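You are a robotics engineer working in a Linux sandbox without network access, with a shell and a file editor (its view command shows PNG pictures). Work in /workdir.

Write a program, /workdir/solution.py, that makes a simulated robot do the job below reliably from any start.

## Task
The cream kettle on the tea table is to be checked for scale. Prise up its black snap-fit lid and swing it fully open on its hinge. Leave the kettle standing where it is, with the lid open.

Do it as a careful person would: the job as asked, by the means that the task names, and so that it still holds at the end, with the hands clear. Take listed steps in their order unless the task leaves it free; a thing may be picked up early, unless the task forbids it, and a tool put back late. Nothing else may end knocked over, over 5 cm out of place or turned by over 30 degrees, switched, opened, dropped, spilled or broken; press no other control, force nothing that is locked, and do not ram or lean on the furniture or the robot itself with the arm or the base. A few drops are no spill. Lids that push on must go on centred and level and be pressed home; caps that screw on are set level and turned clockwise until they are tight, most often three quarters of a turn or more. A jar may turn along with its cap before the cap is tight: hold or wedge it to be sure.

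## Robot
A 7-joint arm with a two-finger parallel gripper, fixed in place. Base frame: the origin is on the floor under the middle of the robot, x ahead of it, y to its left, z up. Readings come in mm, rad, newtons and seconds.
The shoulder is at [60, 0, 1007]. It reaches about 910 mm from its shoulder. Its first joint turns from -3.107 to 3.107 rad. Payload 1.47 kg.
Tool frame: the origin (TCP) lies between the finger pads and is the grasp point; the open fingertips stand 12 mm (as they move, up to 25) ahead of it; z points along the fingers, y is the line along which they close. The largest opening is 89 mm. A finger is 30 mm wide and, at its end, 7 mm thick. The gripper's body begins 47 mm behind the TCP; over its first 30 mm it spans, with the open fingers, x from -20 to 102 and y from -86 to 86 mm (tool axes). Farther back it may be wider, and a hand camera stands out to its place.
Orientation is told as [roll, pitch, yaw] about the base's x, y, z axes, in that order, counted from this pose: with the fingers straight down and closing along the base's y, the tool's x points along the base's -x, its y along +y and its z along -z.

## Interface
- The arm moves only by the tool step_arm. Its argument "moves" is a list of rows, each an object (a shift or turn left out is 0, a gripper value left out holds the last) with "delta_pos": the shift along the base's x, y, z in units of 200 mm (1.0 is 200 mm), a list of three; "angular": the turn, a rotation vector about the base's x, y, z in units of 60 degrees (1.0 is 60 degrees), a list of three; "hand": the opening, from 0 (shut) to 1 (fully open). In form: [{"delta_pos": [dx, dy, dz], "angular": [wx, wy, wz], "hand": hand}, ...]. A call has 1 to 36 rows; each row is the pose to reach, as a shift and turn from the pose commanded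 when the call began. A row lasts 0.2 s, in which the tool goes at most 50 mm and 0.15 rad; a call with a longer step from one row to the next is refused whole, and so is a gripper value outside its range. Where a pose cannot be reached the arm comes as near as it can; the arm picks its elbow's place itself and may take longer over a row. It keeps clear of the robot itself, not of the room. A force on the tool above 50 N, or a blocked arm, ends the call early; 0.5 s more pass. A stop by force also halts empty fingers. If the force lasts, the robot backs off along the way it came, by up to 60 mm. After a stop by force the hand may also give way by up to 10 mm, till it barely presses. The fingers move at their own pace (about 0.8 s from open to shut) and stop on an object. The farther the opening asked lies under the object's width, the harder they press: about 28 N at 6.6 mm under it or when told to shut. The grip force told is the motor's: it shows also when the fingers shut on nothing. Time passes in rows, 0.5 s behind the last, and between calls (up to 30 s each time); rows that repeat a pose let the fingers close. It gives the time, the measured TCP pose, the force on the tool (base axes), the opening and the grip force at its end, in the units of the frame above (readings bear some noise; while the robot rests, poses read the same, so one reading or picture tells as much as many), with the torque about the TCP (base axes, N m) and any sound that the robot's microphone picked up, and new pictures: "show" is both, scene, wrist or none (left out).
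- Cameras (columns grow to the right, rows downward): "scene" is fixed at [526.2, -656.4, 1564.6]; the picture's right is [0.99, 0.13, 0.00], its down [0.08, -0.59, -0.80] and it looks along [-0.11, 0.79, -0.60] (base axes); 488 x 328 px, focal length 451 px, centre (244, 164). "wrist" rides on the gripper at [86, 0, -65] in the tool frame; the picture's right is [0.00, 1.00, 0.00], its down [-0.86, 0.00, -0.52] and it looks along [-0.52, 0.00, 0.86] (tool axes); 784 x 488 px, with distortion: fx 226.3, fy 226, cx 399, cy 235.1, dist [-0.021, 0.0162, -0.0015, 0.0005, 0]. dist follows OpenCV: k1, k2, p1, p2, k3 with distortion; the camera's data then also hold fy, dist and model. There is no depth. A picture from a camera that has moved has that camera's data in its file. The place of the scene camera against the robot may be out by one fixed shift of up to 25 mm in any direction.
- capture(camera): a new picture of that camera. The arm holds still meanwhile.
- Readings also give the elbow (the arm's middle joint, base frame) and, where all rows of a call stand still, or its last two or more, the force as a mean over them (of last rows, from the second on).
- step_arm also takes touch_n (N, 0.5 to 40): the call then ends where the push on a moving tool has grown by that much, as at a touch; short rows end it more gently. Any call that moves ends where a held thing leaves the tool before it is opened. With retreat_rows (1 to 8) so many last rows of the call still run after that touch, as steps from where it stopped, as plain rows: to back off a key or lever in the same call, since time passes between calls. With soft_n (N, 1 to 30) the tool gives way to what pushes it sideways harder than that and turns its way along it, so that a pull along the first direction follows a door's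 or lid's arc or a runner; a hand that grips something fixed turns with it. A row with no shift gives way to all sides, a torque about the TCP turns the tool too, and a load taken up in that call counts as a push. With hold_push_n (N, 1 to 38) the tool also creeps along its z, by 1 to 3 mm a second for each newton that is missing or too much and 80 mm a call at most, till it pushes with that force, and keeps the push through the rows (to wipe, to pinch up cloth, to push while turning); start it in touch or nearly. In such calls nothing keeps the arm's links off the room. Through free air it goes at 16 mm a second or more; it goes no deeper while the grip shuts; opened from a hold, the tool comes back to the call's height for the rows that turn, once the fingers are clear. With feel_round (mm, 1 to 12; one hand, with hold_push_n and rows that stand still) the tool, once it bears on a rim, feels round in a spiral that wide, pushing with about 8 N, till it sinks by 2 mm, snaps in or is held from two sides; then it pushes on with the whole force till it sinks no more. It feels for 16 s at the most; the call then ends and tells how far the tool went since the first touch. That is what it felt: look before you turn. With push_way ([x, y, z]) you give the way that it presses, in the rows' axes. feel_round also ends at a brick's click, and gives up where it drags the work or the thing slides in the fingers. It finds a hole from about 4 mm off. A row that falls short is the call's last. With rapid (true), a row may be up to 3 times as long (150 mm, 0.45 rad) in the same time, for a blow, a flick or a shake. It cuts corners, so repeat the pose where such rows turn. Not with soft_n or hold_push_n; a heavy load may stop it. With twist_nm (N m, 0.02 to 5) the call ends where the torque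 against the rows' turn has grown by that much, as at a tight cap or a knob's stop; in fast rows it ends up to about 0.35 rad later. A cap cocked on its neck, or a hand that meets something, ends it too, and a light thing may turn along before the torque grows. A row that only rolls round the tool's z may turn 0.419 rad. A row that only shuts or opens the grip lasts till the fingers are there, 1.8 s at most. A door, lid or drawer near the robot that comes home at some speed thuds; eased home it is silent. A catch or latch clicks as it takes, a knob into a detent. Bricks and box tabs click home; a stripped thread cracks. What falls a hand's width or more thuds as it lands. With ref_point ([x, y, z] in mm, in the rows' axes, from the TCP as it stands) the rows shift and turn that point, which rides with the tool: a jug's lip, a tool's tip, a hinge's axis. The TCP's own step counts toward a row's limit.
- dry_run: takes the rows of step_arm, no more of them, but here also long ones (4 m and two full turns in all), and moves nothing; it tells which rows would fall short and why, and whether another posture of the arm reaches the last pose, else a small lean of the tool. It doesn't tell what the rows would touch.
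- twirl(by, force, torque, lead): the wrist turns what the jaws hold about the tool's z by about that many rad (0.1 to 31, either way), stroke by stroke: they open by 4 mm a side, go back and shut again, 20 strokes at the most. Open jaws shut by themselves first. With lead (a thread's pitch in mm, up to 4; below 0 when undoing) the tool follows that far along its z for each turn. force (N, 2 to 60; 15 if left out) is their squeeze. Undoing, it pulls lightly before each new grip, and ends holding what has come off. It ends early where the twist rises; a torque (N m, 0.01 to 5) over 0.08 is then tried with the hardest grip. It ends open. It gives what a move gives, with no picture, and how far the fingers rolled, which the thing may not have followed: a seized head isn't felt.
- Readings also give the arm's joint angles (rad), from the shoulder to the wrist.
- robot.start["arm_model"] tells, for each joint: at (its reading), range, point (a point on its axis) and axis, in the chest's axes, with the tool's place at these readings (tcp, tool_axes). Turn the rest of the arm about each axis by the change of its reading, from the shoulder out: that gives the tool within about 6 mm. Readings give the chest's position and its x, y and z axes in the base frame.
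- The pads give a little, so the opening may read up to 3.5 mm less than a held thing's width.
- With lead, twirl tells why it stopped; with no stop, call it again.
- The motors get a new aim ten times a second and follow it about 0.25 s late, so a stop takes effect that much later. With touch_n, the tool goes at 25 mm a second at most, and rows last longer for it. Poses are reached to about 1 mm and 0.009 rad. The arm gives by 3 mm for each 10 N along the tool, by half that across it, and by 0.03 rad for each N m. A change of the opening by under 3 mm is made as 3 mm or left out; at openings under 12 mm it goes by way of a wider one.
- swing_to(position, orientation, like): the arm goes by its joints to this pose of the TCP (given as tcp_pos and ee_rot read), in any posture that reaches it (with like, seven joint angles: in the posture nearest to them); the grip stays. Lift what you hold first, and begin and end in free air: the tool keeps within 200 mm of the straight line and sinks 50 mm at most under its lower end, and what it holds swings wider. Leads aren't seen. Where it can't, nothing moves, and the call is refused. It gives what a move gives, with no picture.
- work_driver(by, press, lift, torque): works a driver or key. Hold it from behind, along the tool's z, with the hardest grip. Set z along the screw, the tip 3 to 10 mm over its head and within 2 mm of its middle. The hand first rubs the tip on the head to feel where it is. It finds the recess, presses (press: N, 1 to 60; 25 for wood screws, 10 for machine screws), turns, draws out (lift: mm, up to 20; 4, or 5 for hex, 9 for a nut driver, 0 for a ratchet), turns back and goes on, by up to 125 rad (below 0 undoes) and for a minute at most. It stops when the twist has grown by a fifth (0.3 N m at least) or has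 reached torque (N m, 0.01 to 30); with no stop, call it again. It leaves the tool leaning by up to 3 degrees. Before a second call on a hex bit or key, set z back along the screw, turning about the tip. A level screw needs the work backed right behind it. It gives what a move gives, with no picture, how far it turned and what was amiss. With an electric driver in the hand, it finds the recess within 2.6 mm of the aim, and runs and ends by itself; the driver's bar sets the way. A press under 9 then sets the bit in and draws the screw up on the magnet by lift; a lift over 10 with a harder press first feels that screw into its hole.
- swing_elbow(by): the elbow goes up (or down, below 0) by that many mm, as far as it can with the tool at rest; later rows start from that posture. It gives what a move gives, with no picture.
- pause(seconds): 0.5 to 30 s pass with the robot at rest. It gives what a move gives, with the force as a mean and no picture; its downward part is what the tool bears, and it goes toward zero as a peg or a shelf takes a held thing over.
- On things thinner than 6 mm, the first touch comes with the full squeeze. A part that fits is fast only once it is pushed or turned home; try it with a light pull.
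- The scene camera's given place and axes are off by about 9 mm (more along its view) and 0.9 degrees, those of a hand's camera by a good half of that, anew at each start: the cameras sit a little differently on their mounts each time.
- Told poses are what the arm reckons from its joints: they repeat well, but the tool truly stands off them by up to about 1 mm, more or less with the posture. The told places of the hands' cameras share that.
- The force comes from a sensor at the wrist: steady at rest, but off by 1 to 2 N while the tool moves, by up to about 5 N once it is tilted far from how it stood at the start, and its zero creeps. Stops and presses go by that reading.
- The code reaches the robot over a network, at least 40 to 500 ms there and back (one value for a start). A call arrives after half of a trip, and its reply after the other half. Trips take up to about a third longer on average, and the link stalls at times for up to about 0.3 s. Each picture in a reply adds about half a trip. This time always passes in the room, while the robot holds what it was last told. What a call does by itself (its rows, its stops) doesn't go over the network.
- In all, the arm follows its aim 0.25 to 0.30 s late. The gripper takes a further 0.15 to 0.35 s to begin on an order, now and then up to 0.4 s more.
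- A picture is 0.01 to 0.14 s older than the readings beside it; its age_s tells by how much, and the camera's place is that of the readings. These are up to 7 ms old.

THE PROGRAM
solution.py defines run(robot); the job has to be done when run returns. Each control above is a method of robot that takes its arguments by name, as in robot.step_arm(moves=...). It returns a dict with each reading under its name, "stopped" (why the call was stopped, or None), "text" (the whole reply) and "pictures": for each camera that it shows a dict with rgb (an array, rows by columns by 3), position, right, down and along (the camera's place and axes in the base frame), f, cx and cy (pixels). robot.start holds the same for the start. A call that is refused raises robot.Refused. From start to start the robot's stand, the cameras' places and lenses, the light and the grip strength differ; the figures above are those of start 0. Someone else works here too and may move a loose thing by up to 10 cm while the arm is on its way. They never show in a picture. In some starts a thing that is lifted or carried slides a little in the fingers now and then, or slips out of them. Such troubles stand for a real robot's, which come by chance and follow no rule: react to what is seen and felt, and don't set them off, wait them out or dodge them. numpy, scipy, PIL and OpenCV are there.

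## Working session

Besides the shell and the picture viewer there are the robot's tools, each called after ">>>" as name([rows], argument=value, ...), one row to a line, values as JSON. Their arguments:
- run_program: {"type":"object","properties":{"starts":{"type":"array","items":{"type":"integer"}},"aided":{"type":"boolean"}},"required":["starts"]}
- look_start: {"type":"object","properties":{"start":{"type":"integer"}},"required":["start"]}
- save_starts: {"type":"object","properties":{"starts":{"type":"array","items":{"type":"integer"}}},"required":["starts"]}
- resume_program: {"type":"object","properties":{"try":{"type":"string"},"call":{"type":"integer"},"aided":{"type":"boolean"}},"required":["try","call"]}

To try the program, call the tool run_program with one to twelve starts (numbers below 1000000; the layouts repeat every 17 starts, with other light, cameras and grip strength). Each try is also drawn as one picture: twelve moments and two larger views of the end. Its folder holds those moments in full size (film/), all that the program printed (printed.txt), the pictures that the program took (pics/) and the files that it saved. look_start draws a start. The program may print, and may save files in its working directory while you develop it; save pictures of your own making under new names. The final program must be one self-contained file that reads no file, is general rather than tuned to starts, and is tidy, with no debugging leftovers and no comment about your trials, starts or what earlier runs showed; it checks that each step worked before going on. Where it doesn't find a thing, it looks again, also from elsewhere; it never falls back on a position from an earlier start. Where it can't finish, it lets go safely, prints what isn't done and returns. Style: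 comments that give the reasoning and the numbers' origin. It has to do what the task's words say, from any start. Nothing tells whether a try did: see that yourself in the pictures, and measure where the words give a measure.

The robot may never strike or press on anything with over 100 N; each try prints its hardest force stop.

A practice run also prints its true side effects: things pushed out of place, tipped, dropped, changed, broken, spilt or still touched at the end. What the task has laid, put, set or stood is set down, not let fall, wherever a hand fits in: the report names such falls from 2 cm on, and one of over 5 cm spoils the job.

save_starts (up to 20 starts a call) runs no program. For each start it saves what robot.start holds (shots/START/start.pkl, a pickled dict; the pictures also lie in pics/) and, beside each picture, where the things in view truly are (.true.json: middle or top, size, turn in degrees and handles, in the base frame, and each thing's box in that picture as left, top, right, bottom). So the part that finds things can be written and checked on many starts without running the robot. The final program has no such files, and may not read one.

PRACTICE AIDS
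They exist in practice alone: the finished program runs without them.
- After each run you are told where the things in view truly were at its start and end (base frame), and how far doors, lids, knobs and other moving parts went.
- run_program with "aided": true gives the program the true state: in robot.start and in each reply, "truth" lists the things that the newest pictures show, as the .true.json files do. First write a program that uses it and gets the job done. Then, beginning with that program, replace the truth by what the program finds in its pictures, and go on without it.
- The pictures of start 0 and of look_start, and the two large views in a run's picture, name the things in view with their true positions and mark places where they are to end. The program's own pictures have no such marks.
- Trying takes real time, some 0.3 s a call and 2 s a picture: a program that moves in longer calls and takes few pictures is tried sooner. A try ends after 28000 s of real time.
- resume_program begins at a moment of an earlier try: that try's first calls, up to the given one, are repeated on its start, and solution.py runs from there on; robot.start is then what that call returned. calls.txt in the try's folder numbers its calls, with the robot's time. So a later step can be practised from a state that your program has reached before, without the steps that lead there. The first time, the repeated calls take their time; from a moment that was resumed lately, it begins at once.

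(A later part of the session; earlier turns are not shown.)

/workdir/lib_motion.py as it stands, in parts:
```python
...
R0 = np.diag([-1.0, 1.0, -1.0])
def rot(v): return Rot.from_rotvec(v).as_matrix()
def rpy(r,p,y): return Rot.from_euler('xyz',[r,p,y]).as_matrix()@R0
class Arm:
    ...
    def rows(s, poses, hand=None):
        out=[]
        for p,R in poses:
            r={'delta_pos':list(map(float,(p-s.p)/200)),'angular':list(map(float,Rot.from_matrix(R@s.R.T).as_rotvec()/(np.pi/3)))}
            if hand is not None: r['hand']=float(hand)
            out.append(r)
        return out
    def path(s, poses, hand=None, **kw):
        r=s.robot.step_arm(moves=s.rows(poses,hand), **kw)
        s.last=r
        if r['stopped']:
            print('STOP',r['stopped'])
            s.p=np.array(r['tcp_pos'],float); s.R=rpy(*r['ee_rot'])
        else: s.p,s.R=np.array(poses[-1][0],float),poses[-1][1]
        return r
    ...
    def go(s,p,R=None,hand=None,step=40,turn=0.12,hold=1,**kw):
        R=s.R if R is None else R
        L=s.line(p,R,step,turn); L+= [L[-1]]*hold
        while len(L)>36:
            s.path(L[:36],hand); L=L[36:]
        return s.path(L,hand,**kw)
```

View /workdir/runs/005_start1/film.png

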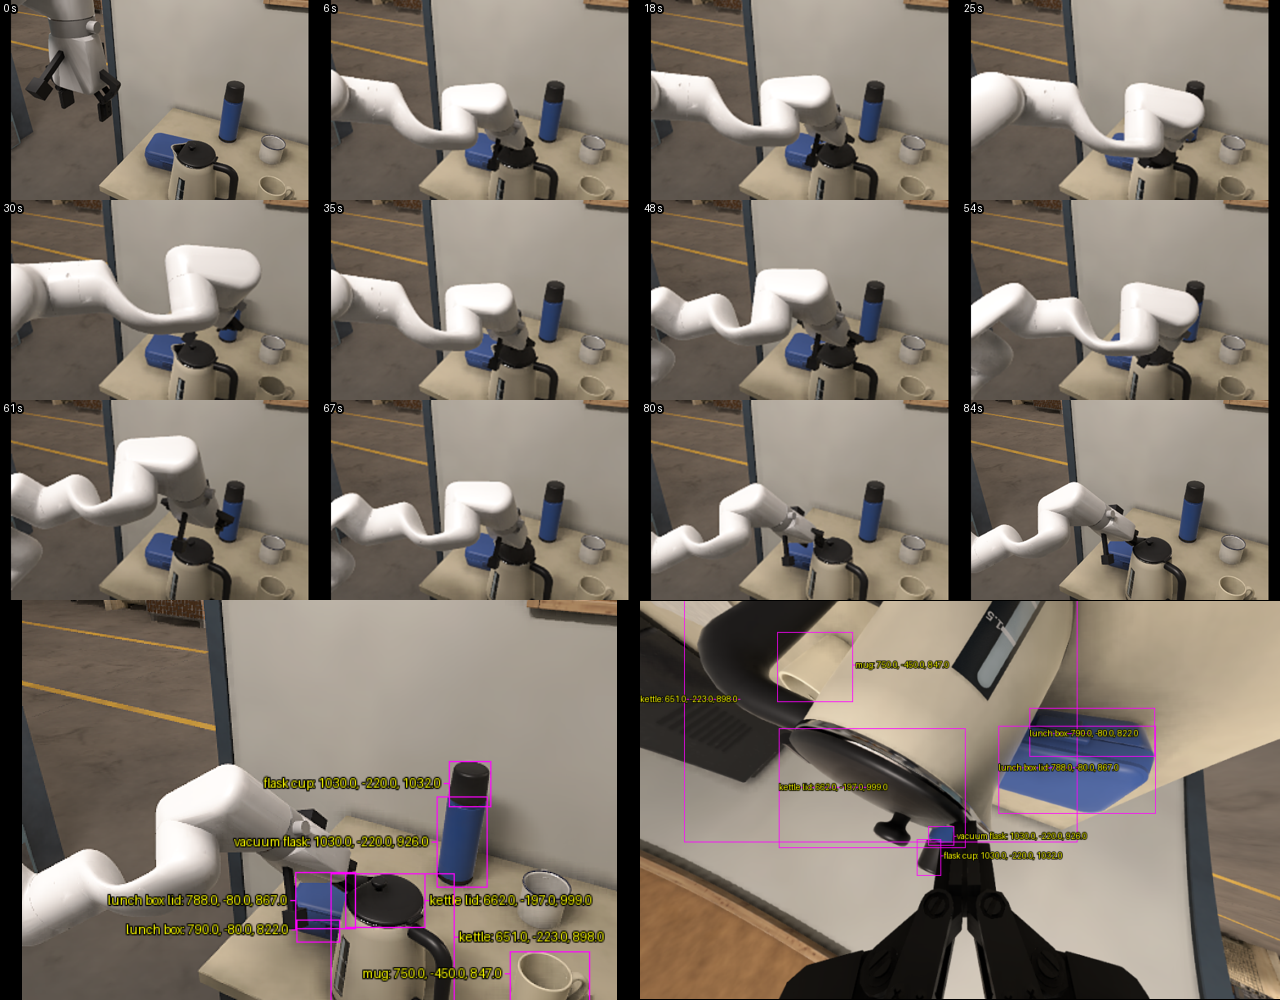

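>>> resume_program(try="runs/005_start1", call=22)

```text
start 1: the program ran to its end; ended at 46 s after 3 calls; force stops 0; side effects: none; picture: runs/006_start1/film.png
truly, at the start (base frame, mm): kettle lid middle [651.0, -213.0, 999.0], turned to -0.0 degrees (shut 0.0, open 82.0)
truly, at the end (base frame, mm): kettle lid middle [650.0, -213.0, 1002.0], turned to 2.9 degrees (shut 0.0, open 82.0); kettle middle [650.0, -241.0, 898.0], turned -90.0 degrees; lunch box lid middle [787.0, -80.0, 867.0], turned to -0.0 degrees (shut 0.0, open 105.0); mug middle [750.0, -450.0, 847.0], turned -60.0 degrees; lunch box middle [790.0, -80.0, 821.0], turned -82.0 degrees; flask cup middle [1030.0, -220.0, 1032.0], turned -90.0 degrees; vacuum flask middle [1030.0, -220.0, 926.0], turned -90.0 degrees
truly, parts that move: kettle lid turns from 0 (shut) to 82 (open) degrees: -0 at the start, -0 to 44.7 on the way, 2.9 at the end; kettle switch turns from 0 (shut) to 14 (open) degrees: -0 at the start, -0 to -0 on the way, 0 at the end; lunch box lid turns from 0 (shut) to 105 (open) degrees: -0 at the start, -0 to -0 on the way, -0 at the end; tea table left drawer slides from 0 (shut) to 336 (open) mm: 0 at the start, 0 to 0 on the way, 0 at the end
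2.0, 0.3, 0.1]
mean force: [-2.3, 0.12, -0.38]
moment: [-0.01, -0.16, -0.21]
gripper_width: 88.7
gripper_force: 0.0
joint angles: [-3.065, -0.775, 1.85, 1.391, 1.63, 1.857, 2.335]
elbow: [278.0, -34.0, 1205.9]
joints allow a turn about the tool's z of: [0.698, -5.411]
chest position: [0.0, -0.0, 1007.0]
chest axes: [[1.0, 0.0, 0.0], [0.0, 1.0, 0.0], [0.0, 0.0, 1.0]]
{'stopped': None, 'text': 'would fall short: row 2 (row 2: joint 1 at its end (1 is at the shoulder); short by 26.0 mm and 0.0 rad; another posture of the arm reaches the last pose)', 'would fall short': 'row 2 (row 2: joint 1 at its end (1 is at the shoulder); short by 26.0 mm and 0.0 rad; another posture of the arm reaches the last pose)', 'pictures': {}}
{'stopped': None, 'text': "time: 44.5\ntcp_pos: [629.8, -258.7, 1094.9]\nee_rot: [0.874, -0.41, -0.443]\nforce: [-1.9, 0.4, 0.0]\nmoment: [-0.01, -0.18, -0.21]\ngripper_width: 88.7\ngripper_force: 0.0\njoint angles: [-3.061, -1.005, 1.522, 1.379, 1.936, 2.126, 2.379]\nelbow: [310.0, -32.0, 1166.1]\nout of reach, approached as far as the arm can: row 2 (row 2: joint 1 at its end (1 is at the shoulder); short by 26.0 mm and 0.0 rad)\njoints allow a turn about the tool's z of: [0.698, -5.411]\nchest position: [0.0, -0.0, 1007.0]\nchest axes: [[1.0, 0.0, 0.0], [0.0, 1.0, 0.0], [0.0, 0.0, 1.0]]", 'time': 44.5, 'tcp_pos': [629.8, -258.7, 1094.9], 'ee_rot': [0.874, -0.41, -0.443], 'force': [-1.9, 0.4, 0.0], 'moment': [-0.01, -0.18, -0.21], 'gripper_width': 88.7, 'gripper_force': 0.0, 'joint angles': [-3.061, -1.005, 1.522, 1.379, 1.936, 2.126, 2.379], 'elbow': [310.0, -32.0, 1166.1], 'out of reach, approached as far as the arm can': 'row 2 (row 2: joint 1 at its end (1 is at the shoulder); short by 26.0 mm and 0.0 rad)', "joints allow a turn about the tool's z of":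 [0.698, -5.411], 'chest position': [0.0, -0.0, 1007.0], 'chest axes': [[1.0, 0.0, 0.0], [0.0, 1.0, 0.0], [0.0, 0.0, 1.0]], 'pictures': {}}
time: 45.4
tcp_pos: [629.3, -257.7, 1100.2]
ee_rot: [0.869, -0.417, -0.442]
force: [-2.0, 0.2, 0.1]
moment: [-0.01, -0.18, -0.2]
gripper_width: 88.7
gripper_force: 0.0
joint angles: [-3.056, -0.997, 1.517, 1.377, 1.93, 2.124, 2.381]
elbow: [307.9, -30.9, 1168.0]
out of reach, approached as far as the arm can: row 1 (row 1: joint 1 at its end (1 is at the shoulder); short by 25.0 mm and 0.0 rad)
joints allow a turn about the tool's z of: [0.698, -5.411]
chest position: [0.0, -0.0, 1007.0]
chest axes: [[1.0, 0.0, 0.0], [0.0, 1.0, 0.0], [0.0, 0.0, 1.0]]
```

```bash
cd /workdir; cat > kin.py <<'EOF'
import numpy as np, pickle
from lib_motion import *
class Kin:
    def __init__(s,start):
        m=start['arm_model']; s.at=np.array(m['at']); s.lim=np.array(m['range'])
        c=np.array(start['chest position'])
        s.pt=np.array(m['point'])+c; s.ax=np.array(m['axis']); s.ax/=np.linalg.norm(s.ax,axis=1)[:,None]
        s.tcp=np.array(m['tcp'])+c; s.R=np.array(m['tool_axes']).T
    def fk(s,q):
        R=np.eye(3);t=np.zeros(3);A=[];P=[]
        Rs=Rot.from_rotvec(s.ax*(q-s.at)[:,None]).as_matrix()
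        for i in range(7):
            A.append(R@s.ax[i]);P.append(R@s.pt[i]+t)
            t=t+R@(s.pt[i]-Rs[i]@s.pt[i]);R=R@Rs[i]
        p=R@s.tcp+t;A=np.array(A);P=np.array(P)
        return p,R@s.R,np.vstack([np.cross(A,p-P).T/300,A.T]),P
    def ik(s,q,p,R,n=60):
        q=np.array(q,float)
        for _ in range(n):
            p0,R0_,J,_=s.fk(q)
            e=np.r_[(p-p0)/300,Rot.from_matrix(R@R0_.T).as_rotvec()]
            if np.linalg.norm(e)<1e-3: return q,True
            d=J.T@np.linalg.solve(J@J.T+1e-4*np.eye(6),e)
            q=q+d*min(1,0.25/np.abs(d).max())
        return q,False
    def margin(s,q): return np.minimum(q-s.lim[:,0],s.lim[:,1]-q)
if __name__=='__main__':
    np.set_printoptions(precision=2,suppress=True,linewidth=160)
    st=pickle.load(open('shots/0/start.pkl','rb'));K=Kin(st)
    S=pickle.load(open('runs/003_start0/shots.pkl','rb'))
    q=np.array(st['joint angles']);p=np.array(st['tcp_pos']);R=rpy(*st['ee_rot'])
    for r in S[:6]:
        p1=np.array(r['tcp_pos']);R1=rpy(*r['ee_rot']);w=Rot.from_matrix(R1@R.T).as_rotvec()
        for k in np.linspace(0,1,30): q,ok=K.ik(q,p+(p1-p)*k,rot(w*k)@R)
        print(q,np.array(r['joint angles']),K.fk(np.array(r['joint angles']))[0]-p1);p,R=p1,R1;q=np.array(r['joint angles'])
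    print(K.fk(np.zeros(7))[3],K.fk(np.zeros(7))[0])
    st=pickle.load(open('shots/1/start.pkl','rb'));K=Kin(st)
    S=pickle.load(open('runs/005_start1/shots.pkl','rb')) if False else []
    for i in range(17):
        print(i,np.array(pickle.load(open(f'shots/{i}/start.pkl','rb'))['joint angles']))
EOF
python3 kin.py
```

```text
[-0.31  0.37  0.2   0.93 -0.08  1.85  3.  ] [-0.3   0.37  0.19  0.93 -0.07  1.84  3.  ] [-0.3  -1.09 -0.17]
[-0.27  0.52  0.19  0.96 -0.09  1.68  3.02] [-0.26  0.52  0.17  0.95 -0.09  1.68  3.02] [0.31 0.44 0.38]
[-0.28  0.47  0.17  1.14 -0.08  1.55  3.02] [-0.27  0.46  0.17  1.14 -0.07  1.54  3.02] [-0.34 -0.13  0.2 ]
[-0.36 -0.15  0.14  2.06  0.18  0.76  2.82] [-0.36 -0.15  0.14  2.06  0.18  0.76  2.82] [ 0.14 -0.04  0.31]
[-0.25 -0.36  0.04  2.5   0.46  0.34  2.55] [-0.26 -0.36  0.05  2.5   0.47  0.34  2.55] [0.17 0.02 0.34]
[ 0.84 -0.53 -0.86  2.73  0.88 -0.35  1.99] [ 0.93 -0.57 -0.91  2.7   1.02 -0.39  1.84] [ 0.23 -0.53  0.44]
[[  60.1     0.   1007.  ]
 [  60.1     0.   1007.  ]
 [  60.12    0.02 1300.03]
 [ 112.62   -0.02 1300.03]
 [  35.08   -0.01 1642.5 ]
 [  35.08   -0.01 1642.5 ]
 [ -40.9    -0.02 1739.56]] [ -40.81   -0.01 1889.36]
0 [-0.56 -0.38 -0.12  1.41 -0.05  2.1   2.44]
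1 [-1.75 -0.64  0.79  1.42  0.53  2.14  2.38]
2 [-0.2  -0.1  -0.54  1.44 -0.06  1.8   2.4 ]
3 [-0.65 -0.44 -0.01  1.54 -0.    2.04  2.49]
4 [-0.95 -0.29 -0.01  1.43 -0.    2.    2.18]
5 [-0.87 -0.31 -0.05  1.3  -0.02  2.15  2.21]
6 [-1.22 -0.28  0.04  1.27  0.01  2.14  1.96]
7 [ 1.44 -0.63 -0.56  1.43 -0.4   2.22 -2.42]
8 [-0.69 -0.43  0.1   1.51  0.05  2.06  2.57]
9 [ 1.45 -0.6  -0.56  1.4  -0.39  2.24 -2.42]
10 [-1.98 -0.88  0.75  1.55  0.7   2.19  2.16]
11 [ 0.94 -0.57 -0.19  1.81 -0.11  1.89 -2.4 ]
12 [ 1.52 -0.5  -0.7   1.48 -0.35  2.02 -2.42]
13 [-0.6  -0.3  -0.08  1.57 -0.02  1.87  2.46]
14 [ 1.07 -0.41 -0.33  1.7  -0.13  1.83 -2.41]
15 [-0.68 -0.26  0.16  1.41  0.04  1.98  2.64]
16 [-0.46 -0.21 -0.32  1.61 -0.07  1.73  2.36]
```

```bash
cd /workdir; cat > scan.py <<'EOF'
from kin import *
np.set_printoptions(precision=2,suppress=True,linewidth=170)
st=pickle.load(open('shots/0/start.pkl','rb'));K=Kin(st)
Z=np.array([0,0,1.])
def arc(k,yaw,lean,head,flip):
    u=np.array([np.cos(yaw),np.sin(yaw),0]);ax=np.cross(u,Z);piv=k-75*u-23*Z
    R=rpy(0,-lean,head)@rot(Z*np.pi*flip)
    p=k-R[:,2]*17
    L=[(p-R[:,2]*d,R) for d in (110,70,35,0)]+[(piv+rot(ax*t)@(p-piv),rot(ax*t)@R) for t in np.radians(np.arange(6,91,6))]
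    L+=[(L[-1][0]-L[-1][1][:,2]*d,L[-1][1]) for d in (25,50)]
    return L
def follow(q,L):
    Q=[]
    for p,R in L:
        q,ok=K.ik(q,p,R,25)
        if not ok: return None
        Q.append(q)
    return np.array(Q)
for kx,ky in [(650,-97),(650,-197),(600,-147),(740,-230),(600,-290),(560,-100),(650,0)]:
  for lean,head in [(0.45,0),(0.6,0),(0.6,-0.3),(0.75,-0.3)]:
    k=np.array([kx,ky,1022.]);L=arc(k,np.pi/2,lean,head,1);out=[]
    az=np.arctan2(ky,kx-60)
    for j3,j2 in [(0,.3),(.8,.5),(1.3,.7),(-.8,.5),(-1.3,.7)]:
        q,ok=K.ik([az-j3*.8,j2,j3,1.6,-j3*.5,1.0,0],*L[0])
        if not ok: continue
        Q=follow(q,L)
        if Q is None: out.append('  --  ');continue
        m=np.array([K.margin(x) for x in Q]);low=min(K.fk(x)[3][4][2] for x in Q)
        out.append('%.2f(J%d) v%.2f z%d'%(m.min(),m.min(0).argmin()+1,np.abs(np.diff(Q[3:],axis=0)).max(),low))
    print(kx,ky,lean,head,' | '.join(out))
EOF
python3 scan.py
```

```text
650 -97 0.45 0 1.18(J6) v0.15 z1105 | 0.97(J2) v0.12 z1090 | 0.70(J2) v0.07 z1075 | 0.94(J6) v0.15 z1105 | 0.92(J6) v0.12 z1105
650 -97 0.6 0 1.06(J4) v0.17 z1112 | 1.07(J4) v0.15 z1103 | 0.66(J2) v0.09 z1073 | 0.99(J6) v0.21 z1111 | 0.79(J3) v0.10 z1095
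650 -97 0.6 -0.3 1.05(J4) v0.22 z1152 | 1.05(J4) v0.22 z1137 | 0.80(J3) v0.12 z1122 | 1.05(J6) v0.22 z1152 | 0.90(J3) v0.18 z1152
650 -97 0.75 -0.3 0.85(J4) v0.34 z1162 | 0.86(J4) v0.18 z1157 | 0.65(J3) v0.21 z1125 | 0.90(J4) v0.27 z1140 | 0.81(J3) v0.08 z1152
650 -197 0.45 0   --   |   --   |   --   |   --   |   --  
650 -197 0.6 0 0.94(J4) v0.12 z1097 | 0.85(J2) v0.09 z1084 | 0.65(J2) v0.09 z1071 | 0.94(J4) v0.14 z1097 | 0.77(J2) v0.09 z1081
650 -197 0.6 -0.3 0.78(J4) v0.18 z1140 | 0.85(J4) v0.14 z1122 | 0.79(J2) v0.12 z1116 | 0.78(J4) v0.15 z1141 | 0.78(J4) v0.14 z1141
650 -197 0.75 -0.3 0.90(J4) v0.25 z1154 | 0.94(J4) v0.24 z1135 | 0.62(J1) v0.11 z1124 | 0.93(J4) v0.15 z1155 | 0.80(J3) v0.15 z1155
600 -147 0.45 0 1.03(J6) v0.13 z1105 | 1.03(J2) v0.09 z1094 | 0.68(J2) v0.09 z1074 | 0.79(J6) v0.23 z1105 | 0.80(J3) v0.09 z1090
600 -147 0.6 0 0.95(J4) v0.14 z1112 | 0.98(J4) v0.10 z1106 | 0.64(J2) v0.08 z1072 | 0.88(J2) v0.11 z1087 | 0.62(J3) v0.09 z1104
600 -147 0.6 -0.3 0.92(J4) v0.19 z1154 | 0.94(J4) v0.09 z1146 | 0.64(J1) v0.11 z1115 | 0.94(J2) v0.15 z1125 | 0.71(J3) v0.09 z1142
600 -147 0.75 -0.3 0.72(J4) v0.25 z1163 | 0.77(J4) v0.11 z1160 | 0.49(J1) v0.14 z1117 | 0.77(J4) v0.18 z1125 | 0.58(J3) v0.10 z1158
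740 -230 0.45 0   --   |   --   |   --   |   --   |   --  
740 -230 0.6 0   --   |   --   |   --   |   --   |   --  
740 -230 0.6 -0.3   --   |   --   |   --   |   --   |   --  
740 -230 0.75 -0.3   --   |   --   |   --   |   --   |   --  
600 -290 0.45 0   --   |   --   |   --   |   --   |   --  
600 -290 0.6 0   --   |   --   |   --   |   --   |   --  
600 -290 0.6 -0.3   --   |   --   |   --   |   --   |   --  
600 -290 0.75 -0.3 0.59(J4) v0.20 z1147 | 0.65(J4) v0.19 z1136 | 0.50(J1) v0.18 z1121 | 0.67(J4) v0.18 z1130 | 0.66(J4) v0.19 z1134
560 -100 0.45 0 0.92(J4) v0.13 z1117 | 0.95(J4) v0.08 z1110 | 0.65(J2) v0.07 z1072 | 0.83(J2) v0.11 z1085 | 0.59(J3) v0.08 z1109
560 -100 0.6 0 0.78(J4) v0.13 z1120 | 0.82(J4) v0.09 z1117 | 0.57(J2) v0.08 z1067 | 0.70(J2) v0.10 z1078 | 0.36(J3) v0.09 z1116
560 -100 0.6 -0.3 0.76(J4) v0.17 z1161 | 0.79(J4) v0.09 z1157 | 0.51(J3) v0.10 z1109 | 0.79(J2) v0.12 z1115 | 0.43(J3) v0.08 z1155
560 -100 0.75 -0.3 0.60(J4) v0.17 z1165 | 0.64(J4) v0.10 z1166 | 0.43(J3) v0.13 z1109 | 0.66(J4) v0.14 z1113 | 0.23(J3) v0.09 z1166
650 0 0.45 0 1.20(J4) v0.17 z1115 | 1.20(J4) v0.18 z1104 | 0.73(J2) v0.08 z1077 | 0.99(J6) v0.16 z1114 | 0.97(J6) v0.13 z1114
650 0 0.6 0 1.02(J4) v0.22 z1118 | 1.03(J4) v0.20 z1116 | 0.60(J2) v0.09 z1069 | 1.01(J2) v0.17 z1099 | 0.81(J3) v0.10 z1113
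650 0 0.6 -0.3 1.07(J4) v0.21 z1156 | 1.05(J4) v0.25 z1152 | 0.74(J3) v0.13 z1121 | 1.08(J4) v0.16 z1138 | 0.95(J3) v0.08 z1145
650 0 0.75 -0.3 0.88(J4) v0.28 z1165 | 0.87(J4) v0.19 z1164 | 0.59(J3) v0.16 z1115 | 0.90(J2) v0.18 z1121 | 0.75(J3) v0.08 z1163
```

```bash
cd /workdir; python3 - <<'EOF'
s=open('lib_motion.py').read()
s=s.replace("""        if r['stopped']:
            print('STOP',r['stopped'])
""","""        short=[k for k in r if k.startswith('out of reach')]
        if r['stopped'] or short:
            print('STOP',r['stopped'],short)
""")
open('lib_motion.py','w').write(s)
EOF
cat > exp5.py <<'EOF'
Z=np.array([0,0,1.])
def lid(r):
    t=[x for x in r.get('truth',[]) if x['name']=='kettle lid']
    return t[0] if t else None
def rep(tag,r):
    t=lid(r)
    print(tag,r['time'],r['tcp_pos'],'F',r['force'],'M',r['moment'],'w',r['gripper_width'],t and (t['now'],t['pivot'],t['axis']),r['joint angles'],[k+str(r[k]) for k in r if 'sound' in k or 'heard' in k])
def tool(lean,head): return rpy(0,-lean,head)@rot(Z*np.pi)
def euler(R): return [float(x) for x in Rot.from_matrix(R@R0.T).as_euler('xyz')]
def run(robot):
    a=Arm(robot); shots=[('start',robot.start)]
    def keep(tag,r): rep(tag,r); shots.append((tag,r)); pickle.dump(shots,open('shots.pkl','wb')); return r
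    rep('start',robot.start)
    R=tool(0.95,0)
    r=robot.swing_to(position=[430,0,1250],orientation=euler(R),like=[0,-0.8,0,2.0,0,1.0,0]);rep('swing',r)
    a.p=np.array(r['tcp_pos']);a.R=rpy(*r['ee_rot'])
    r=keep('survey',robot.capture(camera='wrist')|{k:v for k,v in r.items() if k not in('pictures','truth')})
    def frame(r):
        t=lid(r);return np.array(t['handles'][0],float),np.array(t['pivot'],float),np.array(t['axis'],float)/np.linalg.norm(t['axis'])
    k,piv,ax=frame(r)
    for tag,lean,head,back,up in [('A',1.0,0.25,110,100),('B',0.5,0.5,75,70),('C',0.95,-0.9,50,65)]:
        R=tool(lean,head)
        r=keep(tag,a.go(k+[-back*np.cos(head),-back*np.sin(head),up],R,show='wrist',hold=2));k,piv,ax=frame(r)
    for i in range(3):
        R=tool(0.7,-0.35+np.arctan2(ax[1],ax[0]))
        p=k-R@np.array([-5,0,16.])
        r=keep('pre',a.go(p-R[:,2]*45,R,show='wrist',hold=2))
        k0=k;k,piv,ax=frame(r)
        if np.linalg.norm(k-k0)<2:break
    a.path([(a.p,a.R)],hand=0.42)
    def at(deg):
        th=np.radians(deg); return (piv+rot(ax*th)@(p-piv),rot(ax*th)@R)
    print(robot.dry_run(moves=a.rows([at(d) for d in range(0,91,6)]))['text'])
    r=keep('at',a.go(p,R,step=10,touch_n=4,show='wrist'))
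    r=a.path([(a.p,a.R)],hand=0.0);rep('grip',r)
    for d in (0.7,1.4,2.1,2.8,4):
        r=a.path([at(d)]*3);rep(d,r)
    for lo,hi in ((4,30),(30,60),(60,78)):
        r=a.path([at(d) for d in np.linspace(lo,hi,11)[1:]]+[at(hi)]*2);rep(hi,r)
    for d in (80,82,84,86):
        r=a.path([at(d)]*3);rep(d,r)
    r=a.path([at(83)]*3);rep(83,r)
    r=a.path([(a.p,a.R)],hand=0.5);rep('open',r)
    r=keep('back',a.go(a.p-a.R[:,2]*50,show='wrist',hold=2))
    r=a.go(a.p+[-20,0,70],hand=1.0)
    r=keep('end',a.go(k+[-130,-40,120],tool(1.0,0),show='wrist',hold=2))
EOF
cat lib_motion.py exp5.py > solution.py
```

```text
(no output)
```

>>> run_program(starts=[2,7,10], aided=true)

```text
start 2: the program ran to its end; ended at 51 s after 27 calls; force stops 0; side effects: none; picture: runs/007_start2/film.png
truly, at the start (base frame, mm): kettle lid middle [601.0, -164.0, 999.0], turned to -0.0 degrees (shut 0.0, open 82.0); kettle switch middle [503.0, -216.0, 822.0], turned to -0.0 degrees (shut 0.0, open 14.0); kettle middle [600.0, -192.0, 898.0], turned -90.0 degrees
truly, at the end (base frame, mm): kettle lid middle [601.0, -216.0, 1056.0], turned to 82.0 degrees (shut 0.0, open 82.0); kettle middle [600.0, -195.0, 898.0], turned -90.0 degrees; kettle switch middle [504.0, -219.0, 822.0], turned to 0.0 degrees (shut 0.0, open 14.0); lunch box lid middle [737.0, -31.0, 867.0], turned to -0.0 degrees (shut 0.0, open 105.0); mug middle [700.0, -400.0, 847.0], turned -60.0 degrees
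truly, parts that move: kettle lid turns from 0 (shut) to 82 (open) degrees: -0 at the start, -0 to 82 on the way, 82 at the end; kettle switch turns from 0 (shut) to 14 (open) degrees: -0 at the start, -0 to -0 on the way, 0 at the end; lunch box lid turns from 0 (shut) to 105 (open) degrees: -0 at the start, -0 to -0 on the way, -0 at the end; tea table left drawer slides from 0 (shut) to 336 (open) mm: 0 at the start, 0 to 0 on the way, 0 at the end
1, [600.0, -222.0, 999.0], [1.0, 0.0, 0.0]) [0.047, -0.157, -0.314, 2.292, -0.241, 0.314, 0.281] []
2.8 25.5 [593.8, -146.8, 1042.0] F [2.8, 1.8, 4.3] M [-0.44, 0.55, -0.25] w 23.6 (3.6, [600.0, -222.0, 999.0], [1.0, 0.0, 0.0]) [0.058, -0.157, -0.325, 2.288, -0.209, 0.321, 0.257] []
4 26.8 [593.7, -147.6, 1043.3] F [2.3, 1.8, 4.3] M [-0.36, 0.56, -0.25] w 23.6 (4.6, [600.0, -222.0, 999.0], [1.0, 0.0, 0.0]) [0.073, -0.157, -0.342, 2.281, -0.155, 0.332, 0.216] []
30 29.8 [593.5, -174.4, 1070.2] F [1.1, -0.6, -2.0] M [-0.09, 0.38, 0.01] w 23.6 (30.0, [600.0, -221.0, 999.0], [1.0, 0.0, 0.0]) [0.199, -0.089, -0.621, 2.047, 0.614, 0.728, -0.284] []
60 32.9 [594.1, -216.5, 1084.3] F [1.1, -1.7, -5.9] M [0.1, 0.21, 0.35] w 23.6 (59.9, [601.0, -221.0, 999.0], [1.0, 0.01, 0.0]) [0.003, 0.239, -0.81, 1.742, 1.164, 1.401, -0.408] []
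78 36.0 [594.2, -243.8, 1081.7] F [2.6, -2.8, -6.4] M [-0.02, 0.19, 0.54] w 23.6 (77.5, [600.0, -222.0, 999.0], [1.0, 0.01, 0.0]) [-0.246, 0.45, -0.745, 1.593, 1.401, 1.735, -0.326] []
80 37.3 [594.2, -246.7, 1081.0] F [3.6, -2.2, -5.8] M [-0.04, 0.18, 0.58] w 23.6 (79.4, [600.0, -222.0, 999.0], [1.0, 0.01, 0.0]) [-0.267, 0.466, -0.737, 1.587, 1.424, 1.758, -0.314] []
82 38.6 [593.9, -249.2, 1080.2] F [1.8, -2.0, -7.2] M [0.05, 0.24, 0.55] w 23.6 (81.3, [600.0, -222.0, 999.0], [1.0, 0.01, 0.0]) [-0.291, 0.485, -0.726, 1.574, 1.445, 1.785, -0.3] []
84 40.0 [594.2, -251.3, 1079.5] F [4.2, -0.1, -5.2] M [-0.09, 0.34, 0.52] w 23.6 (82.0, [600.0, -223.0, 999.0], [1.0, 0.01, 0.0]) [-0.314, 0.506, -0.714, 1.56, 1.468, 1.813, -0.288] []
86 41.3 [593.6, -253.8, 1078.8] F [3.4, -0.6, -2.1] M [-0.09, 0.26, 0.68] w 23.6 (82.0, [600.0, -225.0, 999.0], [1.0, -0.01, 0.0]) [-0.337, 0.522, -0.702, 1.557, 1.492, 1.836, -0.274] []
83 42.6 [594.1, -250.6, 1079.8] F [5.6, -1.1, -3.3] M [0.25, 0.22, 0.55] w 23.6 (80.3, [601.0, -224.0, 999.0], [1.0, 0.0, 0.0]) [-0.309, 0.496, -0.712, 1.571, 1.463, 1.801, -0.293] []
open 43.9 [593.1, -251.1, 1081.1] F [3.7, -2.5, -0.7] M [0.21, 0.13, 0.61] w 44.4 (82.0, [600.0, -225.0, 999.0], [1.0, 0.0, 0.0]) [-0.311, 0.494, -0.714, 1.571, 1.461, 1.803, -0.291] []
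back 45.4 [563.7, -287.2, 1096.3] F [3.4, -2.2, -0.6] M [0.18, 0.13, 0.55] w 44.4 (82.0, [600.0, -225.0, 999.0], [1.0, 0.0, 0.0]) [-0.415, 0.522, -0.723, 1.492, 1.449, 1.906, -0.279] []
end 51.1 [470.1, -186.3, 1142.5] F [3.6, 1.4, 2.3] M [-0.07, 0.62, -0.15] w 88.8 (82.0, [600.0, -225.0, 999.0], [1.0, 0.0, 0.0]) [-0.15, -0.682, -0.318, 2.534, 0.564, 0.405, -0.915] []

start 7: the program ran to its end; ended at 51 s after 27 calls; force stops 0; side effects: none; picture: runs/007_start7/film.png
truly, at the start (base frame, mm): kettle lid middle [650.0, -214.0, 999.0], turned to -0.0 degrees (shut 0.0, open 82.0)
truly, at the end (base frame, mm): kettle lid middle [651.0, -263.0, 1056.0], turned to 82.0 degrees (shut 0.0, open 82.0); kettle middle [650.0, -242.0, 898.0], turned -90.0 degrees; kettle switch middle [554.0, -266.0, 822.0], turned to 0.0 degrees (shut 0.0, open 14.0); lunch box lid middle [787.0, -81.0, 867.0], turned to -0.0 degrees (shut 0.0, open 105.0); mug middle [750.0, -450.0, 847.0], turned -60.0 degrees
truly, parts that move: kettle lid turns from 0 (shut) to 82 (open) degrees: -0 at the start, -0 to 82 on the way, 82 at the end; kettle switch turns from 0 (shut) to 14 (open) degrees: -0 at the start, -0 to -0 on the way, 0 at the end; lunch box lid turns from 0 (shut) to 105 (open) degrees: -0 at the start, -0 to -0 on the way, -0 at the end
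650.0, -271.0, 999.0], [1.0, 0.0, 0.0]) [0.272, 0.065, -0.604, 2.07, 0.106, 0.333, -0.04] []
2.8 25.8 [642.7, -197.9, 1040.6] F [-2.7, -2.3, -1.1] M [0.0, 0.02, 0.1] w 23.7 (1.2, [650.0, -271.0, 999.0], [1.0, 0.0, 0.0]) [0.265, 0.065, -0.599, 2.068, 0.145, 0.339, -0.068] []
4 27.1 [642.6, -199.1, 1043.4] F [-2.7, -3.0, -0.2] M [-0.04, 0.04, 0.03] w 23.7 (3.4, [650.0, -271.0, 999.0], [1.0, -0.01, 0.0]) [0.257, 0.063, -0.593, 2.056, 0.188, 0.356, -0.096] []
30 30.1 [642.7, -224.0, 1070.7] F [-4.5, -2.9, -1.5] M [0.12, 0.05, 0.09] w 23.7 (28.4, [650.0, -270.0, 999.0], [1.0, -0.01, 0.0]) [0.033, 0.178, -0.579, 1.766, 0.798, 0.873, -0.408] []
60 33.2 [642.9, -265.3, 1086.2] F [-4.3, -2.3, -1.9] M [0.3, -0.22, 0.23] w 23.7 (58.3, [650.0, -270.0, 999.0], [1.0, -0.01, 0.0]) [-0.302, 0.471, -0.583, 1.41, 1.225, 1.487, -0.351] []
78 36.3 [643.1, -293.6, 1083.9] F [-4.3, -3.1, -0.5] M [0.26, -0.15, 0.15] w 23.7 (76.7, [650.0, -271.0, 999.0], [1.0, 0.0, 0.0]) [-0.529, 0.667, -0.485, 1.215, 1.428, 1.735, -0.201] []
80 37.5 [643.1, -296.1, 1083.0] F [-3.0, -3.3, 0.6] M [0.31, -0.17, 0.09] w 23.7 (78.6, [650.0, -271.0, 999.0], [1.0, 0.0, 0.0]) [-0.55, 0.686, -0.473, 1.196, 1.447, 1.754, -0.183] []
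82 38.8 [643.0, -299.1, 1082.2] F [-1.3, -3.8, 1.7] M [0.29, -0.12, 0.1] w 23.7 (80.6, [650.0, -271.0, 999.0], [1.0, 0.0, 0.0]) [-0.572, 0.707, -0.461, 1.176, 1.468, 1.773, -0.164] []
84 40.1 [643.2, -301.2, 1081.4] F [-2.6, -2.0, 1.5] M [0.06, -0.1, 0.25] w 23.7 (82.0, [650.0, -271.0, 999.0], [1.0, 0.0, 0.0]) [-0.592, 0.73, -0.447, 1.155, 1.485, 1.792, -0.145] []
86 41.3 [643.7, -304.5, 1080.8] F [-1.8, -1.7, 2.4] M [0.06, -0.1, 0.21] w 23.7 (82.0, [651.0, -273.0, 999.0], [1.0, 0.0, 0.0]) [-0.609, 0.747, -0.436, 1.138, 1.503, 1.806, -0.124] []
83 42.6 [643.4, -300.1, 1081.7] F [-2.8, -1.2, 1.3] M [0.51, -0.25, 0.16] w 23.7 (81.1, [650.0, -271.0, 999.0], [1.0, 0.0, 0.0]) [-0.586, 0.719, -0.447, 1.168, 1.48, 1.785, -0.15] []
open 44.0 [642.8, -300.9, 1081.6] F [-1.8, -3.9, -1.0] M [0.26, -0.16, 0.15] w 44.5 (82.0, [650.0, -272.0, 999.0], [1.0, 0.01, 0.0]) [-0.583, 0.717, -0.45, 1.166, 1.473, 1.782, -0.154] []
back 45.5 [613.3, -337.0, 1096.7] F [-1.7, -3.4, -1.0] M [0.24, -0.16, 0.11] w 44.5 (82.0, [650.0, -272.0, 999.0], [1.0, 0.01, 0.0]) [-0.688, 0.756, -0.449, 1.061, 1.473, 1.871, -0.122] []
end 51.1 [519.5, -236.7, 1142.3] F [-0.9, -2.0, -0.6] M [0.13, -0.14, 0.24] w 88.9 (82.0, [650.0, -272.0, 999.0], [1.0, 0.01, 0.0]) [-0.164, -0.41, -0.358, 2.311, 0.819, 0.45, -1.169] []

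start 10: the program crashed; ended at 0 s after 1 calls; force stops 0; side effects: none; picture: runs/007_start10/film.png
truly, at the start (base frame, mm): kettle lid middle [650.0, -214.0, 999.0], turned to -0.0 degrees (shut 0.0, open 82.0)
truly, at the end (base frame, mm): kettle lid middle [650.0, -214.0, 999.0], turned to -0.0 degrees (shut 0.0, open 82.0)
truly, parts that move: kettle lid turns from 0 (shut) to 82 (open) degrees: -0 at the start, -0 to -0 on the way, -0 at the end
start 0.0 [392.3, -69.5, 1222.7] F [0.0, 0.0, 0.0] M [0.0, 0.0, 0.0] w 88.9 (-0.0, [650.0, -272.0, 999.0], [1.0, 0.0, 0.0]) [-1.977, -0.88, 0.754, 1.546, 0.702, 2.185, 2.157] []
Traceback (most recent call last):
  File "solution.py", line 50, in run
    r=robot.swing_to(position=[430,0,1250],orientation=euler(R),like=[0,-0.8,0,2.0,0,1.0,0]);rep('swing',r)
Refused: it found no way there; nothing moved
```

```bash
cd /workdir; cut -c1-230 runs/007_start2/printed.txt | head -14;cut -c1-230 runs/007_start7/printed.txt | head -14; cat > mont.py <<'EOF'
import sys,pickle,cv2,numpy as np
S=pickle.load(open(sys.argv[1]+'/shots.pkl','rb'))
I=[]
for tag,r in S[1:]:
    im=r['pictures']['wrist']['rgb'].copy();cv2.putText(im,tag,(5,25),0,0.8,(255,0,0),2);I.append(im)
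while len(I)%2:I.append(I[0]*0)
cv2.imwrite('v/a.png',np.vstack([np.hstack(I[i:i+2]) for i in range(0,len(I),2)])[...,::-1])
EOF
python3 mont.py runs/007_start7
```

```text
start 0.0 [353.5, -298.7, 1208.2] F [0.0, 0.0, 0.0] M [0.0, 0.0, 0.0] w 88.8 (-0.0, [600.0, -222.0, 999.0], [1.0, 0.0, 0.0]) [-0.197, -0.105, -0.539, 1.435, -0.056, 1.798, 2.396] []
swing 3.5 [429.9, -0.0, 1249.6] F [3.2, 1.1, 2.3] M [-0.05, 0.61, -0.1] w 88.8 (-0.0, [600.0, -222.0, 999.0], [1.0, 0.0, 0.0]) [0.002, -0.951, -0.002, 2.421, -0.003, 0.723, 0.002] []
survey 3.5 [429.9, -0.0, 1249.6] F [3.2, 1.1, 2.3] M [-0.05, 0.61, -0.1] w 88.8 (-0.0, [600.0, -222.0, 999.0], [1.0, 0.0, 0.0]) [0.002, -0.951, -0.002, 2.421, -0.003, 0.723, 0.002] []
A 6.1 [493.1, -174.2, 1122.2] F [3.4, 0.6, 1.8] M [-0.07, 0.54, 0.05] w 88.8 (-0.0, [600.0, -222.0, 999.0], [1.0, 0.0, 0.0]) [0.447, -0.817, -0.857, 2.48, 0.049, 0.422, -0.782] []
B 8.3 [534.2, -182.8, 1092.7] F [1.4, -0.1, 0.4] M [0.0, 0.21, 0.04] w 88.8 (-0.0, [600.0, -222.0, 999.0], [1.0, 0.0, 0.0]) [0.773, -0.361, -1.133, 1.958, 0.068, 1.016, -0.916] []
C 12.1 [569.1, -107.7, 1087.4] F [3.8, 2.5, 3.9] M [0.18, 0.68, -0.5] w 88.8 (-0.0, [600.0, -222.0, 999.0], [1.0, 0.0, 0.0]) [-0.272, -0.251, 0.244, 2.251, -1.052, 0.737, 1.559] []
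pre 14.4 [567.2, -134.6, 1072.6] F [2.2, 2.1, 2.4] M [-0.14, 0.51, -0.24] w 88.8 (-0.0, [600.0, -222.0, 999.0], [1.0, 0.0, 0.0]) [0.024, -0.291, -0.267, 2.328, -0.335, 0.41, 0.351] []
every row is in reach
at 18.9 [593.7, -144.9, 1037.5] F [2.4, 2.1, 2.2] M [-0.13, 0.51, -0.24] w 37.6 (-0.0, [600.0, -222.0, 999.0], [1.0, 0.0, 0.0]) [0.026, -0.152, -0.291, 2.3, -0.314, 0.302, 0.337] []
grip 20.3 [593.5, -144.8, 1037.5] F [2.1, 1.9, 2.1] M [-0.18, 0.5, -0.22] w 23.6 (0.0, [600.0, -222.0, 999.0], [1.0, 0.0, 0.0]) [0.026, -0.152, -0.29, 2.3, -0.314, 0.302, 0.337] []
0.7 21.6 [593.5, -145.0, 1038.0] F [2.0, 1.9, 2.1] M [-0.28, 0.57, -0.22] w 23.6 (0.3, [600.0, -222.0, 999.0], [1.0, 0.0, 0.0]) [0.03, -0.154, -0.297, 2.299, -0.297, 0.304, 0.325] []
1.4 22.9 [593.8, -146.3, 1041.2] F [0.2, 2.5, 3.2] M [-0.27, 0.5, -0.3] w 23.6 (2.9, [600.0, -222.0, 999.0], [1.0, 0.0, 0.0]) [0.045, -0.155, -0.311, 2.29, -0.251, 0.316, 0.288] []
2.1 24.2 [593.8, -146.5, 1041.4] F [1.6, 2.2, 4.7] M [-0.39, 0.56, -0.24] w 23.6 (3.1, [600.0, -222.0, 999.0], [1.0, 0.0, 0.0]) [0.047, -0.157, -0.314, 2.292, -0.241, 0.314, 0.281] []
2.8 25.5 [593.8, -146.8, 1042.0] F [2.8, 1.8, 4.3] M [-0.44, 0.55, -0.25] w 23.6 (3.6, [600.0, -222.0, 999.0], [1.0, 0.0, 0.0]) [0.058, -0.157, -0.325, 2.288, -0.209, 0.321, 0.257] []
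start 0.0 [318.4, 39.2, 1288.2] F [0.0, 0.0, 0.0] M [0.0, 0.0, 0.0] w 88.9 (-0.0, [650.0, -272.0, 999.0], [1.0, 0.0, 0.0]) [1.44, -0.63, -0.559, 1.429, -0.398, 2.224, -2.417] []
swing 3.5 [430.4, -0.1, 1249.2] F [-1.1, -1.6, 0.1] M [0.11, -0.08, 0.19] w 88.9 (-0.0, [650.0, -272.0, 999.0], [1.0, 0.0, 0.0]) [0.002, -0.948, -0.002, 2.419, -0.003, 0.724, 0.002] []
survey 3.5 [430.4, -0.1, 1249.2] F [-1.1, -1.6, 0.1] M [0.11, -0.08, 0.19] w 88.9 (-0.0, [650.0, -272.0, 999.0], [1.0, 0.0, 0.0]) [0.002, -0.948, -0.002, 2.419, -0.003, 0.724, 0.002] []
A 6.4 [543.7, -224.2, 1122.6] F [-1.1, -2.3, -0.4] M [0.18, -0.12, 0.24] w 88.9 (-0.0, [650.0, -272.0, 999.0], [1.0, 0.0, 0.0]) [0.695, -0.677, -1.103, 2.257, 0.152, 0.433, -0.923] []
B 8.6 [583.7, -232.7, 1092.9] F [-0.6, -1.4, 0.5] M [0.16, -0.05, 0.07] w 88.9 (-0.0, [650.0, -272.0, 999.0], [1.0, 0.0, 0.0]) [1.382, -0.387, -1.731, 1.691, 0.012, 1.065, -0.93] []
C 12.3 [618.2, -157.7, 1088.7] F [0.0, 0.8, 0.2] M [-0.07, 0.03, -0.09] w 88.9 (-0.0, [650.0, -272.0, 999.0], [1.0, 0.0, 0.0]) [0.213, -0.075, -0.323, 2.077, -1.147, 0.707, 1.543] []
pre 14.7 [616.4, -184.5, 1072.6] F [-0.4, -0.4, -0.1] M [0.01, -0.05, 0.03] w 88.9 (-0.0, [650.0, -272.0, 999.0], [1.0, 0.0, 0.0]) [0.297, -0.093, -0.606, 2.128, -0.183, 0.394, 0.171] []
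every row is in reach
at 19.2 [643.5, -194.6, 1038.9] F [-0.5, -0.6, 0.3] M [0.05, -0.03, 0.05] w 37.2 (-0.0, [650.0, -272.0, 999.0], [1.0, 0.0, 0.0]) [0.291, 0.061, -0.616, 2.087, 0.024, 0.304, 0.023] []
grip 20.7 [642.3, -196.7, 1038.6] F [-3.1, -1.7, 1.4] M [-0.02, -0.01, -0.06] w 23.7 (-0.0, [650.0, -271.0, 999.0], [1.0, 0.0, 0.0]) [0.29, 0.061, -0.618, 2.087, 0.021, 0.304, 0.026] []
0.7 22.0 [642.3, -196.9, 1038.7] F [-3.3, -1.7, 0.6] M [-0.2, 0.08, -0.06] w 23.7 (0.1, [650.0, -271.0, 999.0], [1.0, 0.0, 0.0]) [0.286, 0.061, -0.614, 2.086, 0.042, 0.309, 0.007] []
1.4 23.3 [642.3, -197.2, 1038.8] F [-3.0, -2.1, -0.7] M [-0.22, 0.1, -0.02] w 23.7 (0.1, [650.0, -271.0, 999.0], [1.0, 0.0, 0.0]) [0.278, 0.061, -0.606, 2.084, 0.087, 0.312, -0.031] []
2.1 24.5 [642.6, -197.3, 1039.5] F [-3.5, -1.5, -1.2] M [-0.11, 0.1, 0.02] w 23.7 (0.4, [650.0, -271.0, 999.0], [1.0, 0.0, 0.0]) [0.272, 0.065, -0.604, 2.07, 0.106, 0.333, -0.04] []
2.8 25.8 [642.7, -197.9, 1040.6] F [-2.7, -2.3, -1.1] M [0.0, 0.02, 0.1] w 23.7 (1.2, [650.0, -271.0, 999.0], [1.0, 0.0, 0.0]) [0.265, 0.065, -0.599, 2.068, 0.145, 0.339, -0.068] []
```

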